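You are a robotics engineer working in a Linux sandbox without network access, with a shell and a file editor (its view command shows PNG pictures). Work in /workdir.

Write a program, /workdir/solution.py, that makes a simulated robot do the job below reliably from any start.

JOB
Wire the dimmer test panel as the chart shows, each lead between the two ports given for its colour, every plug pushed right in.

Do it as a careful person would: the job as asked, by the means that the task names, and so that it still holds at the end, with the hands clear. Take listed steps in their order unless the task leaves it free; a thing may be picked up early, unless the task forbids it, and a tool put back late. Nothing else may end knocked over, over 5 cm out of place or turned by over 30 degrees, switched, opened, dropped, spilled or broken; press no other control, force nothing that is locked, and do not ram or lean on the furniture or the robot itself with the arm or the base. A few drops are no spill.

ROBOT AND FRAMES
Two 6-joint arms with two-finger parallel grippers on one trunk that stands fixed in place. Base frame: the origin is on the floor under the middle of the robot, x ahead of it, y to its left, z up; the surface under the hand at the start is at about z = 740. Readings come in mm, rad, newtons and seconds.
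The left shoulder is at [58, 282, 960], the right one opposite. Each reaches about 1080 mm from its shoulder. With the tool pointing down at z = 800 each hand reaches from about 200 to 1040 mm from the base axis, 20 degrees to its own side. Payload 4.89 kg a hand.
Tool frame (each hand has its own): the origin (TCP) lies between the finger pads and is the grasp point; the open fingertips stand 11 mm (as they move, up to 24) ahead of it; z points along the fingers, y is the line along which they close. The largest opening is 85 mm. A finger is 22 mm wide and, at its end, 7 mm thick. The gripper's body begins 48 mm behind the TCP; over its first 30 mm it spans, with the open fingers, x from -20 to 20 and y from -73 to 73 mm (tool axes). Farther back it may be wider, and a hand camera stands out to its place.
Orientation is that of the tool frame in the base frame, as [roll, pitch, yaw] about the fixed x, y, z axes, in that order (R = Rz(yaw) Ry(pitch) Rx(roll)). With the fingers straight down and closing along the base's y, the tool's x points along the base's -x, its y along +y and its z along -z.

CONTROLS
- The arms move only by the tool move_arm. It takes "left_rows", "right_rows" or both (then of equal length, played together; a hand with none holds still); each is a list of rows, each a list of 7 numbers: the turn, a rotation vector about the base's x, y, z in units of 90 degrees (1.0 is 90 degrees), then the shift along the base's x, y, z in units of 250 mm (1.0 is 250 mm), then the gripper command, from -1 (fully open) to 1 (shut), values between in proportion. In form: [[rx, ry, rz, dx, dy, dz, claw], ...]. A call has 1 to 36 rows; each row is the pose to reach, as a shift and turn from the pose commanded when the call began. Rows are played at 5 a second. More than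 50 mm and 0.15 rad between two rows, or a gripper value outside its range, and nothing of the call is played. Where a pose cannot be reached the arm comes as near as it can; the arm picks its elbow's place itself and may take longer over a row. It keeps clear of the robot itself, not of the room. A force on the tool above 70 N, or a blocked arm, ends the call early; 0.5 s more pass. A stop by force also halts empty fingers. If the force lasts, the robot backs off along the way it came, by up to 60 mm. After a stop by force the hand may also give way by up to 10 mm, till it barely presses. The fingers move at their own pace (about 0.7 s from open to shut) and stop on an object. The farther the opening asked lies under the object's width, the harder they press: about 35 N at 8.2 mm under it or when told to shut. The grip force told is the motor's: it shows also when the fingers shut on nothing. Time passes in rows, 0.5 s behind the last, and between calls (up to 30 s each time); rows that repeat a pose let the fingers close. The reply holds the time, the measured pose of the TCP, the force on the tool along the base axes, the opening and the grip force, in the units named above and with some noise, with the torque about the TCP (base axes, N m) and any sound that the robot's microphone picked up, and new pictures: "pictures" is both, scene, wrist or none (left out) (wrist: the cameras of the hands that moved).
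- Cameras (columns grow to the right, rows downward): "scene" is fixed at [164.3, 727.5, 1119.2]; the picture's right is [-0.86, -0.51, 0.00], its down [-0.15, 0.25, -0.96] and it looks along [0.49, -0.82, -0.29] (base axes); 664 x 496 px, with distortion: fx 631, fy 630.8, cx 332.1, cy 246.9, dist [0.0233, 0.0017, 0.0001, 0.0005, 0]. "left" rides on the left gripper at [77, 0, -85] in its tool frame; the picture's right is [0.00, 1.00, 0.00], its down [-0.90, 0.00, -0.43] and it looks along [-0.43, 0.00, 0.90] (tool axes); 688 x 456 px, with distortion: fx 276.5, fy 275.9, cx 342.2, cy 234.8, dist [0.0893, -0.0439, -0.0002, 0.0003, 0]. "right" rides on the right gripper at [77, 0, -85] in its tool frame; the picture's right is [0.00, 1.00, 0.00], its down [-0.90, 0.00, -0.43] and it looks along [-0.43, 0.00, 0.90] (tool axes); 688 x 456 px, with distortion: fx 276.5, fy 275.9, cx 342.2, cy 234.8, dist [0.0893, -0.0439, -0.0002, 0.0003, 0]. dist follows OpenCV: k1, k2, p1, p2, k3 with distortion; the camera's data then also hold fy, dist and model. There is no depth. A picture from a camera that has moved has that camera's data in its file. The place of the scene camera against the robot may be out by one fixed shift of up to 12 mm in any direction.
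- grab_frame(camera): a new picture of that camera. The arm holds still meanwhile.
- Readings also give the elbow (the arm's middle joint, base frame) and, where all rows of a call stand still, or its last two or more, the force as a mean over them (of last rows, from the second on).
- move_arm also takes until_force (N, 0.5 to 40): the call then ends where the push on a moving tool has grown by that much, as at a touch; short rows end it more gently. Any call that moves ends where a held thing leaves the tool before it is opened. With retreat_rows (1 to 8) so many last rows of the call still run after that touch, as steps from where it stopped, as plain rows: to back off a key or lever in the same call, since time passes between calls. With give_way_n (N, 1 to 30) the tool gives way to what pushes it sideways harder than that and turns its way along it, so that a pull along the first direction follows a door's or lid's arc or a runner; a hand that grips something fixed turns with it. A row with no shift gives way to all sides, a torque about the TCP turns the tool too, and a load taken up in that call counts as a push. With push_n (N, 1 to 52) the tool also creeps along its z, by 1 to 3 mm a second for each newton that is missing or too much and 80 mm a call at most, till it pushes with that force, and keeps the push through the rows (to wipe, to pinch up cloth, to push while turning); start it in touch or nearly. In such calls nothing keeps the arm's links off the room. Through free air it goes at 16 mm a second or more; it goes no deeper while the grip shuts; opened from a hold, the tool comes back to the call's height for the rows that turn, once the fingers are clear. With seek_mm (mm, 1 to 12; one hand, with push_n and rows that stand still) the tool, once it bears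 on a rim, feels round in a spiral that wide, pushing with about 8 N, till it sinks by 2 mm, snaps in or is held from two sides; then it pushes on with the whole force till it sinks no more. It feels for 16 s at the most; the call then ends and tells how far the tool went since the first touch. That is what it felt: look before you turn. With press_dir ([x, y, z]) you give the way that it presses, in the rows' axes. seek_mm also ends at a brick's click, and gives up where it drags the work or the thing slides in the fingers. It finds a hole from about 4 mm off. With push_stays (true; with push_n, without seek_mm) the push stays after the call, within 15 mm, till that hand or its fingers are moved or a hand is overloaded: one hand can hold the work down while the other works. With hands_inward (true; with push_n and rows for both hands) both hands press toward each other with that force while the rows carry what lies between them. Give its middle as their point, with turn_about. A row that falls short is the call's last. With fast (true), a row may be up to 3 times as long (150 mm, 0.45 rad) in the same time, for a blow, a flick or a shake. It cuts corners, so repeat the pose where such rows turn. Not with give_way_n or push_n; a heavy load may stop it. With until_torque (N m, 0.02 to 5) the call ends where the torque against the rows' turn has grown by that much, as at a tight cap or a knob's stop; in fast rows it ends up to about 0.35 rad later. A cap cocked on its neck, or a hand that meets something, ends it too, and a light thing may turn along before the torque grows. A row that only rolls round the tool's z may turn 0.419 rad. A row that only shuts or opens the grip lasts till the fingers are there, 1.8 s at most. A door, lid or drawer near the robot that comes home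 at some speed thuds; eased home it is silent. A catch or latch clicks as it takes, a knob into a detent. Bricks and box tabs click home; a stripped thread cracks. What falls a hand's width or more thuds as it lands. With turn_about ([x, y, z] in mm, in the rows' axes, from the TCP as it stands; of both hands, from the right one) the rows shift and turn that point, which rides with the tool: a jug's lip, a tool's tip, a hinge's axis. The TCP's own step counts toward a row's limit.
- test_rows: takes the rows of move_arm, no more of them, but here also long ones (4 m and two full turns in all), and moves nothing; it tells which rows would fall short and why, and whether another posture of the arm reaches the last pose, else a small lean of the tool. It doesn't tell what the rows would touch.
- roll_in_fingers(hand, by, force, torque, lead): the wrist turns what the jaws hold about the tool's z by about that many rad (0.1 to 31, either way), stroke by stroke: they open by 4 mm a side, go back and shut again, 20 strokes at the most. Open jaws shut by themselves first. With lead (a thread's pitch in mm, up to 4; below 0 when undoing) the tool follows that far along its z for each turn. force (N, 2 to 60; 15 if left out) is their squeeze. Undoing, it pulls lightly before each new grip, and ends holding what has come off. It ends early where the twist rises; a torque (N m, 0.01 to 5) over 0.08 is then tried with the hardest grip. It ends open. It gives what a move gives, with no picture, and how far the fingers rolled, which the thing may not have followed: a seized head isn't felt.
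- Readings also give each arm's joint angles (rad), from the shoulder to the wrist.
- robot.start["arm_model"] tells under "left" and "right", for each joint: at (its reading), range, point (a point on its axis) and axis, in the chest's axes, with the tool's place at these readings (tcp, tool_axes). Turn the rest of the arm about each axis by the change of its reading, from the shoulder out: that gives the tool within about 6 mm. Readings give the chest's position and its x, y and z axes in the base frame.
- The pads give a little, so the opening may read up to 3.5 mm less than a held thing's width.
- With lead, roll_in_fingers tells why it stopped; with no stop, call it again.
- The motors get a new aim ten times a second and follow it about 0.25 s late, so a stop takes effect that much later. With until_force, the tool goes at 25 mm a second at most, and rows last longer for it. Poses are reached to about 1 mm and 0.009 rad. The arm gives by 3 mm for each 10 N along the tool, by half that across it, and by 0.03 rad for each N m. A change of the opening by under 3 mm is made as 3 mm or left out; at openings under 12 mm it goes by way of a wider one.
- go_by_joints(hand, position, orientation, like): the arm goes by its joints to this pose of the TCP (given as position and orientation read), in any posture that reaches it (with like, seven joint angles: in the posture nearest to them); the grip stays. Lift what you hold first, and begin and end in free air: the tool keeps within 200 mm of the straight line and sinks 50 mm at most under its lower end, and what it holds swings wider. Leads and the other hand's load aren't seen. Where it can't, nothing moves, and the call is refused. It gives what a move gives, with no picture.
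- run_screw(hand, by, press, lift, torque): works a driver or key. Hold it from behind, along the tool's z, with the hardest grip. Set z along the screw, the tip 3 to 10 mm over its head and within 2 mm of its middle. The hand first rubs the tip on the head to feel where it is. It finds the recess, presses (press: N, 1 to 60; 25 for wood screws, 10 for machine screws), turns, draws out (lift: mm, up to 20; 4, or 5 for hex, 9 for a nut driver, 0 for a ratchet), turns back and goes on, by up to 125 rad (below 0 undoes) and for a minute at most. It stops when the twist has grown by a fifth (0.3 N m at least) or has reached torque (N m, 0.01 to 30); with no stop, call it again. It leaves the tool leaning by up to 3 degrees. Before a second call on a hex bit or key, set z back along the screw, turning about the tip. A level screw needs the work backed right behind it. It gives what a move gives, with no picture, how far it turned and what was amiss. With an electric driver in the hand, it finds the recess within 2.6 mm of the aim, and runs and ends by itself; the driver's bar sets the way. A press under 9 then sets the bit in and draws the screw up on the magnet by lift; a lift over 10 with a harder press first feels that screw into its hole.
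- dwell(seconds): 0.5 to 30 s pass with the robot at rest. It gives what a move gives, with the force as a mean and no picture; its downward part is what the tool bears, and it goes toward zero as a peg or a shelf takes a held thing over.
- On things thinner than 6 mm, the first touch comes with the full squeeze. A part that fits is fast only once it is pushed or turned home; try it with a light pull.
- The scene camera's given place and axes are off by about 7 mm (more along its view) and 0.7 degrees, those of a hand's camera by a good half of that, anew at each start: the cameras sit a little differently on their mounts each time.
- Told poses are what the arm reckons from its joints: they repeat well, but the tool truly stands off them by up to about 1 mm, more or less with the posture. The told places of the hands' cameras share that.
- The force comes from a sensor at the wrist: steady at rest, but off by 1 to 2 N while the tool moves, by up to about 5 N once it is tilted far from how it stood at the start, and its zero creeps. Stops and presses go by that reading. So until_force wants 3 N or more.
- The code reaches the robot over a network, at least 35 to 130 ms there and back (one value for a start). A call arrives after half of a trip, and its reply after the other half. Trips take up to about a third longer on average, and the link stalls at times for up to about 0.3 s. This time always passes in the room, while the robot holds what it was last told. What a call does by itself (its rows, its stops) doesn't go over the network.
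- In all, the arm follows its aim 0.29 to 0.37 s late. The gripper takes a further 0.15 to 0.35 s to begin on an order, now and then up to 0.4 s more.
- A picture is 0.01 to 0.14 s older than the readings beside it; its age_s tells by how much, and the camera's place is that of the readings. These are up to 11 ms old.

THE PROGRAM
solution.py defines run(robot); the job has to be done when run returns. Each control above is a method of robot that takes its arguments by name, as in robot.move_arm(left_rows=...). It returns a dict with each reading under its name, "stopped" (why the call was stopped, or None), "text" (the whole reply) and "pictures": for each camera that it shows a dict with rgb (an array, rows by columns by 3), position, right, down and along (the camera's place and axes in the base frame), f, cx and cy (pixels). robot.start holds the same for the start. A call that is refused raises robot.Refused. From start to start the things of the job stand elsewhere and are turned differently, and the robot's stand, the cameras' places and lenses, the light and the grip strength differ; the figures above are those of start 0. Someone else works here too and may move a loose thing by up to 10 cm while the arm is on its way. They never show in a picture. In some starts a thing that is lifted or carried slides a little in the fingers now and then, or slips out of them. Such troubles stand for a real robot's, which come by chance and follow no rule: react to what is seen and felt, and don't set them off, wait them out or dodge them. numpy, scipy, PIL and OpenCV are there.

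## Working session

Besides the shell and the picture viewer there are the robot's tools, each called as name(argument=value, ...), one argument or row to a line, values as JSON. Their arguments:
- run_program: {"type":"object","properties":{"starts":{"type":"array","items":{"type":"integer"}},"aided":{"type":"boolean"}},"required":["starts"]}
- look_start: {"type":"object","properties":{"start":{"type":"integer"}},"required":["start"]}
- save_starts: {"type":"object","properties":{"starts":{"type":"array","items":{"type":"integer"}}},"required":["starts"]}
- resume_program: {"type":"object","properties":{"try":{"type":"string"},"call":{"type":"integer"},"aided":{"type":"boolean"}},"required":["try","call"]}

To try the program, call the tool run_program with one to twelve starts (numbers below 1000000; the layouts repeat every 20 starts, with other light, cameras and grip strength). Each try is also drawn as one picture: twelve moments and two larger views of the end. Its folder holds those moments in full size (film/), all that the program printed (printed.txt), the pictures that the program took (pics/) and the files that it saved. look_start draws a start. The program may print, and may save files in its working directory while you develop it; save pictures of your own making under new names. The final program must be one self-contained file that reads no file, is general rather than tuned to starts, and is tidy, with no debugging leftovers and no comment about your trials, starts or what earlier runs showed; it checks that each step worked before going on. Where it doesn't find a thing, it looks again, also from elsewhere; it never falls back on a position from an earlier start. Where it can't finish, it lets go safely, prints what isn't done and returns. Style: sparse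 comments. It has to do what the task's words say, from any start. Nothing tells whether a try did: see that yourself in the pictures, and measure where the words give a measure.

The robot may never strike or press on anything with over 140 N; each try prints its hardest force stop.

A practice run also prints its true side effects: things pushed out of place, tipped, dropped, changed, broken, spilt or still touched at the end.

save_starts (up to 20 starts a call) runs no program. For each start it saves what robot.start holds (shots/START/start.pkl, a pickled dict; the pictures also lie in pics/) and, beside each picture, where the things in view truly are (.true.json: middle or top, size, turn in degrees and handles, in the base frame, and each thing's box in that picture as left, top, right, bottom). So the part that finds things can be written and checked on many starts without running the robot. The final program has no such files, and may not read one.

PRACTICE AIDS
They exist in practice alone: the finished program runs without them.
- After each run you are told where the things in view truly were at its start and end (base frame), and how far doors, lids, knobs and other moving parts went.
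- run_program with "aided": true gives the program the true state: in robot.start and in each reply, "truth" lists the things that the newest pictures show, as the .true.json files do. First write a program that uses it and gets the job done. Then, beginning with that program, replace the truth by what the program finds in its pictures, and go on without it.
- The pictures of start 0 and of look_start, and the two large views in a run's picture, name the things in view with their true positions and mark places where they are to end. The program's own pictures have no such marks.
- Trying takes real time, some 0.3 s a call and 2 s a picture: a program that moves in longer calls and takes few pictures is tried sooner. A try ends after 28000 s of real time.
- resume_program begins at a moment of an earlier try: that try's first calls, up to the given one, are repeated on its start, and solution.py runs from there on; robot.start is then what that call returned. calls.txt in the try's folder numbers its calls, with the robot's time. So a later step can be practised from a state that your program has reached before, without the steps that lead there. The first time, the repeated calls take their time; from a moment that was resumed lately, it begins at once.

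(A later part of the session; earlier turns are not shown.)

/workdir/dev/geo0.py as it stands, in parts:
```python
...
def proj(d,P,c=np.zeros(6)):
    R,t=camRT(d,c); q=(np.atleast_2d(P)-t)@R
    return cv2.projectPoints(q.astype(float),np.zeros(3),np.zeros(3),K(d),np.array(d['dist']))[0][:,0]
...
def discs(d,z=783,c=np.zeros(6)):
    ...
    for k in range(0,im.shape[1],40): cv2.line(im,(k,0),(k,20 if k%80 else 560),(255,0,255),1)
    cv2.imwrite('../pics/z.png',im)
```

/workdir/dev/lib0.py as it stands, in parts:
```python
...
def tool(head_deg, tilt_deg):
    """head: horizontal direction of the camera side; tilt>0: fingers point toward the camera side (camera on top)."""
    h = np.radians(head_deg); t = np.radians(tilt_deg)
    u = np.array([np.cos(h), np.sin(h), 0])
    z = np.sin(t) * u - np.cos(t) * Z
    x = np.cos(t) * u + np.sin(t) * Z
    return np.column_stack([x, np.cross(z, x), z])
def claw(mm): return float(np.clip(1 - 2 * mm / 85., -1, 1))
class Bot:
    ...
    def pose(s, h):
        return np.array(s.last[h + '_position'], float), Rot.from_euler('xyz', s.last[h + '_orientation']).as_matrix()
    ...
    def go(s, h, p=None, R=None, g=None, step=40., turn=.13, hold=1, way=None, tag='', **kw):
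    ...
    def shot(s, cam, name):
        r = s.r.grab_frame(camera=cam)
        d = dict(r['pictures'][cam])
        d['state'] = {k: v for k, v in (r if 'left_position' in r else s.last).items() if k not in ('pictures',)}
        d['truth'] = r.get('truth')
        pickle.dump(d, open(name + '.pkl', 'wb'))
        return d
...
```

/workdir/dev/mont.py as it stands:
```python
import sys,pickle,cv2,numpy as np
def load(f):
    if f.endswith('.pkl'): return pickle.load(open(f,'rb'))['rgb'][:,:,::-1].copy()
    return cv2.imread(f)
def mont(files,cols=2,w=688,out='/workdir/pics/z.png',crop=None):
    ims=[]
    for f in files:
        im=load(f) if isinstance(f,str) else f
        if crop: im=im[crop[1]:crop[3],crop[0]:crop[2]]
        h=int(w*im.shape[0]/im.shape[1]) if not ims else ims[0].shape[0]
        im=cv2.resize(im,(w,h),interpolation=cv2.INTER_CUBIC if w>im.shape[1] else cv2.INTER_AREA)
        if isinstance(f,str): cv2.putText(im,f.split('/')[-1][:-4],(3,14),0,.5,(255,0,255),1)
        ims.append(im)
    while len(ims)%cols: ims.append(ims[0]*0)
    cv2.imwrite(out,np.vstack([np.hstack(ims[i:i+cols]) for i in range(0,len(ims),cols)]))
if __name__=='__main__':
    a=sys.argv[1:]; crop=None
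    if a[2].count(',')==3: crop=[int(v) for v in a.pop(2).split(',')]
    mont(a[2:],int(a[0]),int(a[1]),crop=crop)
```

```bash
cd /workdir/dev; cat > e4.py <<'EOF'
def plugs(d, c): return [(t['centre'], t['tilt']) for t in d['truth'] if t['name'] == c + ' test plug']
def extra(r): return [l for l in r['text'].split('\n') if 'heard' in l]
def run(robot):
    b = Bot(robot); h = 'left'
    for i, (p, hd, tl) in enumerate([([600, 3, 960], 180, 0), ([600, 40, 900], 225, 20), ([600, -30, 900], 135, 20), ([560, 3, 880], 180, -20)]):
        if i == 0: b.go('left', [560, 330, 1040])
        b.go('right', p, tool(hd, tl), hold=2); b.shot('right', f'v{i}')
    Ro = tool(270, -35)
    b.go('right', np.array([490, -170, 910]) - Ro @ [77, 0, -85], Ro, hold=2)
    b.go(h, [490, 110, 850], tool(90, 0), hold=2); b.shot('right', 'g85')
    b.go(h, g=claw(30), hold=4); b.shot('right', 'g30'); b.shot('left', 'own30')
    b.go(h, g=claw(12), hold=4); b.shot('right', 'g12')
    b.go(h, R=tool(180, 0), hold=2); b.shot('right', 'g12side')
    R = tool(270, 45)
    b.go(h, [546, 236.2, 850], R, g=claw(26))
    b.go(h, [546, 236.2, 785], hold=1)
    b.go(h, [546, 236.2, 776.5], hold=2, step=5)
    tip = R.T @ (np.array([546, 194, 757]) - b.cmd[h][0]); print('tip', tip)
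    b.go(h, g=1, hold=5, tag='close')
    b.go(h, [546, 236.2, 830], hold=2)
    Ri = tool(180, -45); S = np.array([575, 67, 785.])
    b.go(h, S + [-85, 0, 25] - Ri @ tip, Ri, hold=2, step=20); b.shot('right', 'st'); print('   tipz', plugs(b.shot(h, 'sto'), 'black'))
    b.go(h, S + [0, 0, 15] - Ri @ tip, hold=0, step=20)
    b.go(h, S + [0, 0, 3] - Ri @ tip, hold=2); b.shot('right', 'hov')
    for dz in [-3.5, -7, -11]:
        r = b.go(h, S + [0, 0, dz] - Ri @ tip, hold=2, step=1.5, tag=f'dz {dz}')
    b.go(h, b.pose(h)[0], hold=1)
    b.go(h, g=claw(22), hold=2)
    print('   tipz', plugs(b.shot('right', 'rel'), 'black'))
    apex = np.array([11, 0, 24.2])
    b.go(h, S + [0, 0, 40] - Ri @ apex, hold=1, step=15)
    b.go(h, g=claw(7), hold=4, tag='dz close'); b.shot('right', 'sh0'); b.shot(h, 'sh0o')
    for dz in [33, 30, 26, 22, 18, 14, 10, 7]:
        r = b.go(h, S + [0, 0, dz] - Ri @ apex, hold=2, step=1.5, tag=f'dz {dz}')
        print('   tipz', b.pose(h)[0] + b.pose(h)[1] @ apex - S, plugs(b.shot('right', 'sh1'), 'black'), extra(r))
        if r['left_wrist_force'][2] > 42: break
    b.go(h, S + [0, 0, 30] - Ri @ apex, hold=1, step=4)
    b.go(h, g=claw(24), hold=2)
    b.go(h, b.cmd[h][0] + [-70, 0, 10], hold=2); b.shot(h, 'a6')
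    print(plugs(b.shot('right', 'a6r'), 'black'))
EOF
cat lib0.py e4.py > ../solution.py
```

```text
(no output)
```

run_program(
  starts=[0],
  aided=true,
)

```text
start 0: the program ran to its end; ended at 87 s after 61 calls; force stops 0; side effects: none; picture: runs/006_start0/film.png
truly, at the start (base frame, mm): black test lead middle [524.0, 307.0, 754.0]; black test plug middle [502.0, 214.0, 757.0], turned 171.0 degrees; black test plug middle [546.0, 214.0, 757.0], turned 4.0 degrees; red test lead middle [564.0, -301.0, 754.0]; red test plug middle [542.0, -208.0, 757.0], turned 15.0 degrees; red test plug middle [586.0, -208.0, 757.0], turned 168.0 degrees; yellow test lead middle [724.0, 307.0, 754.0]; yellow test plug middle [702.0, 214.0, 757.0], turned 173.0 degrees; yellow test plug middle [746.0, 214.0, 757.0], turned 6.0 degrees; blue test lead middle [684.0, -301.0, 754.0]; blue test plug middle [662.0, -208.0, 757.0], turned 14.0 degrees; blue test plug middle [706.0, -208.0, 757.0], turned 16.0 degrees; white test lead middle [624.0, 307.0, 754.0]; white test plug middle [602.0, 214.0, 757.0], turned 171.0 degrees; white test plug middle [646.0, 214.0, 757.0], turned 4.0 degrees; blue t-shirt middle [603.0, 534.0, 786.0], its own corners (two of the hem, then the upper outer ends) [[561.0, 436.0, 742.0], [579.0, 468.0, 741.0], [642.0, 437.0, 770.0], [629.0, 438.0, 744.0]], the middle of its top edge [624.0, 593.0, 819.0], 12% lying open
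truly, at the end (base frame, mm): black test lead middle [564.0, 128.0, 858.0]; black test plug middle [505.0, 184.0, 766.0], turned 13.0 degrees; black test plug middle [575.0, 67.0, 791.0], turned 8.0 degrees; red test lead middle [564.0, -301.0, 754.0]; red test plug middle [542.0, -208.0, 757.0], turned 15.0 degrees; red test plug middle [586.0, -208.0, 757.0], turned 168.0 degrees; yellow test lead middle [724.0, 307.0, 754.0]; yellow test plug middle [702.0, 214.0, 757.0], turned 173.0 degrees; yellow test plug middle [746.0, 214.0, 757.0], turned 6.0 degrees; blue test lead middle [684.0, -301.0, 754.0]; white test lead middle [624.0, 307.0, 754.0]; white test plug middle [602.0, 214.0, 757.0], turned 171.0 degrees; white test plug middle [646.0, 214.0, 757.0], turned 4.0 degrees; teal project board middle [624.0, 3.0, 745.0], turned -90.0 degrees; dimmer test panel middle [639.0, 3.0, 788.0], turned -90.0 degrees; wiring chart middle [897.0, 21.0, 873.0], turned -90.0 degrees
84.0, 767.0], 40), ([575.0, 67.0, 797.0], 1)]
 left t 62.4 p [565.3  67.  850.3] err [-0.37  0.    0.41] [-0.06 -0.09  0.14] F [-1.8, 0.4, -1.0] w 22.0 0.0 stop None
dz close left t 64.7 p [565.4  67.  850.2] err [-0.27  0.    0.31] [-0.06 -0.09  0.14] F [-2.0, 0.6, -0.8] w 7.7 0.3 stop None
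dz 33 left t 67.2 p [565.6  67.2 842.9] err [-0.07  0.2   0.01] [-0.06  0.02  0.14] F [-1.9, 0.1, -0.6] w 7.7 0.1 stop None
   tipz [-0.08  0.19 33.01] [([504.0, 184.0, 767.0], 40), ([575.0, 67.0, 797.0], 1)] []
dz 30 left t 69.0 p [565.4  66.9 841.7] err [-0.27 -0.1   1.81] [-0.06 -0.21  0.26] F [-2.0, 0.4, 3.6] w 7.7 0.1 stop None
   tipz [-0.18 -0.09 31.84] [([504.0, 184.0, 767.0], 41), ([575.0, 67.0, 797.0], 1)] []
dz 26 left t 71.0 p [565.9  66.5 841.1] err [ 0.23 -0.5   5.21] [-0.14 -0.61  0.23] F [-2.1, 1.3, 10.7] w 7.7 0.0 stop None
   tipz [ 0.5  -0.52 31.31] [([505.0, 184.0, 766.0], 41), ([575.0, 67.0, 797.0], 1)] []
dz 22 left t 73.1 p [565.7  66.9 839.7] err [ 0.03 -0.1   7.81] [-0.22 -0.89  0.26] F [-1.8, 1.4, 17.2] w 7.7 0.0 stop None
   tipz [ 0.42 -0.15 29.96] [([505.0, 184.0, 766.0], 42), ([575.0, 67.0, 796.0], 0)] []
dz 18 left t 75.1 p [565.8  66.6 835.1] err [ 0.13 -0.4   7.21] [-0.14 -0.89  0.29] F [-1.8, 2.3, 16.0] w 7.7 0.0 stop None
   tipz [ 0.52 -0.41 25.36] [([505.0, 184.0, 766.0], 43), ([575.0, 67.0, 791.0], 1)] ['heard: snap']
dz 14 left t 77.1 p [565.6  66.6 835. ] err [-0.07 -0.4  11.11] [-0.14 -1.18  0.35] F [-3.0, 3.3, 23.0] w 7.7 0.1 stop None
   tipz [ 0.44 -0.4  25.31] [([505.0, 184.0, 766.0], 43), ([575.0, 67.0, 791.0], 1)] []
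dz 10 left t 79.9 p [566.4  66.5 834.2] err [ 0.73 -0.5  14.31] [-0.22 -1.41  0.15] F [-1.1, 2.9, 30.9] w 17.6 3.9 stop None
   tipz [ 1.34 -0.57 24.55] [([505.0, 184.0, 766.0], 43), ([575.0, 67.0, 791.0], 0)] []
dz 7 left t 81.7 p [565.6  66.8 834.9] err [-0.07 -0.2  18.01] [-0.22 -1.58  0.21] F [-3.6, 4.3, 38.2] w 5.9 3.9 stop None
   tipz [ 0.62 -0.26 25.28] [([505.0, 183.0, 766.0], 43), ([575.0, 67.0, 791.0], 0)] []
 left t 83.8 p [566.   67.  839.4] err [ 0.33  0.   -0.49] [ 0.02  0.08 -0.07] F [-1.9, 0.6, -1.3] w 6.4 0.0 stop stopped in row 7 (left hand): the held thing left the tool; the commanded pose is now the measured one
 left t 85.4 p [566.   66.9 839.6] err [ 0.  -0.1  0.2] [0. 0. 0.] F [-1.8, 0.3, -0.9] w 24.4 0.1 stop None
 left t 87.1 p [496.6  67.2 849.3] err [ 0.6  0.2 -0.1] [-0.04 -0.06 -0.04] F [-1.1, 0.2, -0.7] w 24.4 0.0 stop None
[([505.0, 184.0, 766.0], 43), ([575.0, 67.0, 791.0], 0)]
```

```bash
cd /workdir/runs/006_start0; grep -E "tipz|dz|^\[|close" printed.txt | sed -e 's/left t//; s/stop None//' | cut -c1-150 | head -12;  python3 /workdir/dev/mont.py 3 600 g85.pkl g12.pkl g12side.pkl st.pkl sh1.pkl a6.pkl
```

```text
close  41.5 p [545.8 235.9 776.4] err [-0.2 -0.3 -0.1] [-0.09  0.15 -0.1 ] F [-2.3, -0.7, -1.5] w 12.3 34.6 
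   tipz [([492.0, 185.0, 770.0], 22), ([489.0, 67.0, 831.0], 1)]
dz -3.5  53.8 p [556.1  67.3 823.8] err [0.6 0.3 0.1] [-0.06 -0.21  0.26] F [0.1, 0.4, 1.9] w 12.3 35.3 
dz -7  55.7 p [555.8  67.  822.9] err [ 0.3 -0.   2.7] [-0.06 -0.32  0.26] F [-0.9, 1.1, 5.6] w 12.3 34.8 
dz -11  57.5 p [555.6  66.9 819.2] err [ 0.1 -0.1  3. ] [-0.06 -0.44  0.26] F [-1.0, 1.3, 8.1] w 12.3 34.7 
   tipz [([504.0, 184.0, 767.0], 40), ([575.0, 67.0, 797.0], 1)]
dz close  64.7 p [565.4  67.  850.2] err [-0.27  0.    0.31] [-0.06 -0.09  0.14] F [-2.0, 0.6, -0.8] w 7.7 0.3 
dz 33  67.2 p [565.6  67.2 842.9] err [-0.07  0.2   0.01] [-0.06  0.02  0.14] F [-1.9, 0.1, -0.6] w 7.7 0.1 
   tipz [-0.08  0.19 33.01] [([504.0, 184.0, 767.0], 40), ([575.0, 67.0, 797.0], 1)] []
dz 30  69.0 p [565.4  66.9 841.7] err [-0.27 -0.1   1.81] [-0.06 -0.21  0.26] F [-2.0, 0.4, 3.6] w 7.7 0.1 
   tipz [-0.18 -0.09 31.84] [([504.0, 184.0, 767.0], 41), ([575.0, 67.0, 797.0], 1)] []
dz 26  71.0 p [565.9  66.5 841.1] err [ 0.23 -0.5   5.21] [-0.14 -0.61  0.23] F [-2.1, 1.3, 10.7] w 7.7 0.0 
```

View /workdir/pics/z.png

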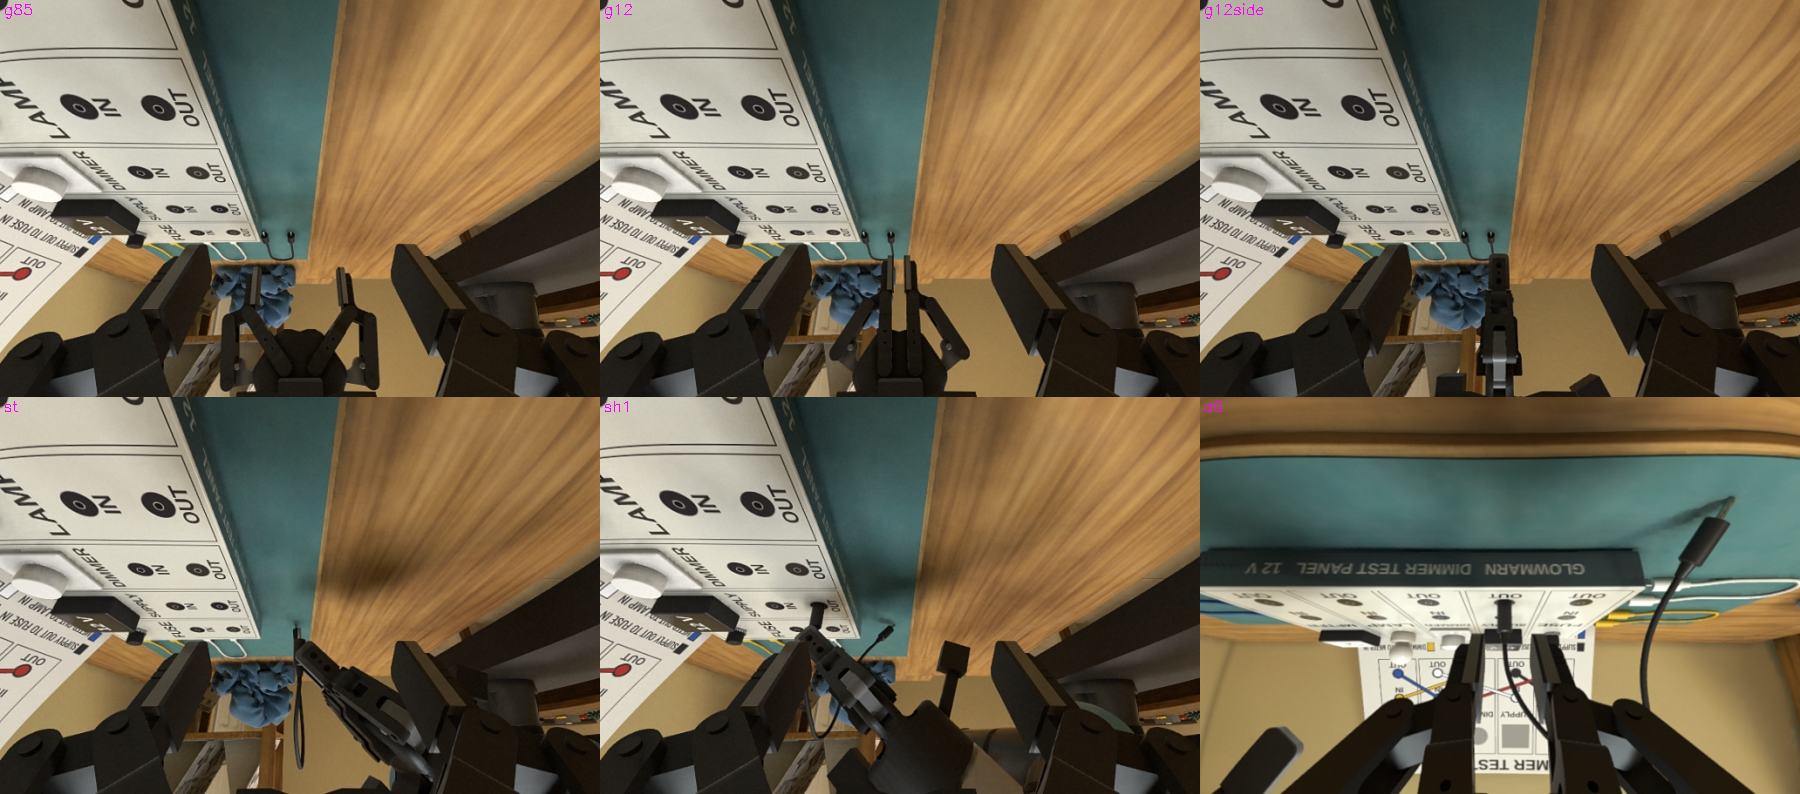

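```bash
cd /workdir/dev; cat > gm.py <<'EOF'
from geo0 import *
D=[pickle.load(open(f'../runs/006_start0/v{n}.pkl','rb')) for n in range(4)]
obs=[]
for i,d in enumerate(D):
    for q in discs(d,785): obs.append((i,np.array([575+46*int(q[0]>600),3+64*round((q[1]-3)/64),785.]),proj(d,q[:3])[0]))
r=least_squares(lambda x:np.concatenate([proj(D[i],P,x)[0]-uv for i,P,uv in obs]),np.zeros(6),loss='soft_l1',f_scale=.5); c=r.x; print(c[:3],np.degrees(c[3:]),np.median(np.abs(r.fun)))
ims=[]
for n,ax,zr in [('g85',1,0),('g30',1,0),('g12',1,0),('sh1',0,0)]:
    d=pickle.load(open(f'../runs/006_start0/{n}.pkl','rb')); s=d['state']
    p=np.array(s['left_position']); R=Rot.from_euler('xyz',s['left_orientation']).as_matrix()
    a=np.arange(-80 if ax else -60,80 if ax else 110,1/3.); z=np.arange(-150,50,1/3.)
    Zz,A=np.meshgrid(z,a,indexing='ij'); P=np.zeros(A.shape+(3,)); P[...,ax]=A; P[...,2]=Zz
    uv=proj(d,(P@R.T+p).reshape(-1,3),c).reshape(A.shape+(2,)).astype(np.float32)
    im=cv2.remap(d['rgb'],uv[...,0],uv[...,1],cv2.INTER_CUBIC)[:,:,::-1]
    im=(255*(im/255.)**.5).astype(np.uint8).copy()
    for v in range(-140,120,20):
        k=int((v-a[0])*3); cv2.line(im,(k,0),(k,600),(255,0,255) if v else (0,255,0),1); cv2.putText(im,str(v),(k+2,595),0,.35,(0,255,255))
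        k=int((v+150)*3); cv2.line(im,(0,k),(600,k),(255,0,255) if v else (0,255,0),1); cv2.putText(im,str(v),(2,k-2),0,.35,(0,255,255))
    ims.append(im)
cv2.imwrite('../pics/z.png',np.hstack(ims))
EOF
python3 gm.py
```

```text
[-2.07  2.97  5.4 ] [ 0.09  0.42 -0.05] 0.15066063080459458
```

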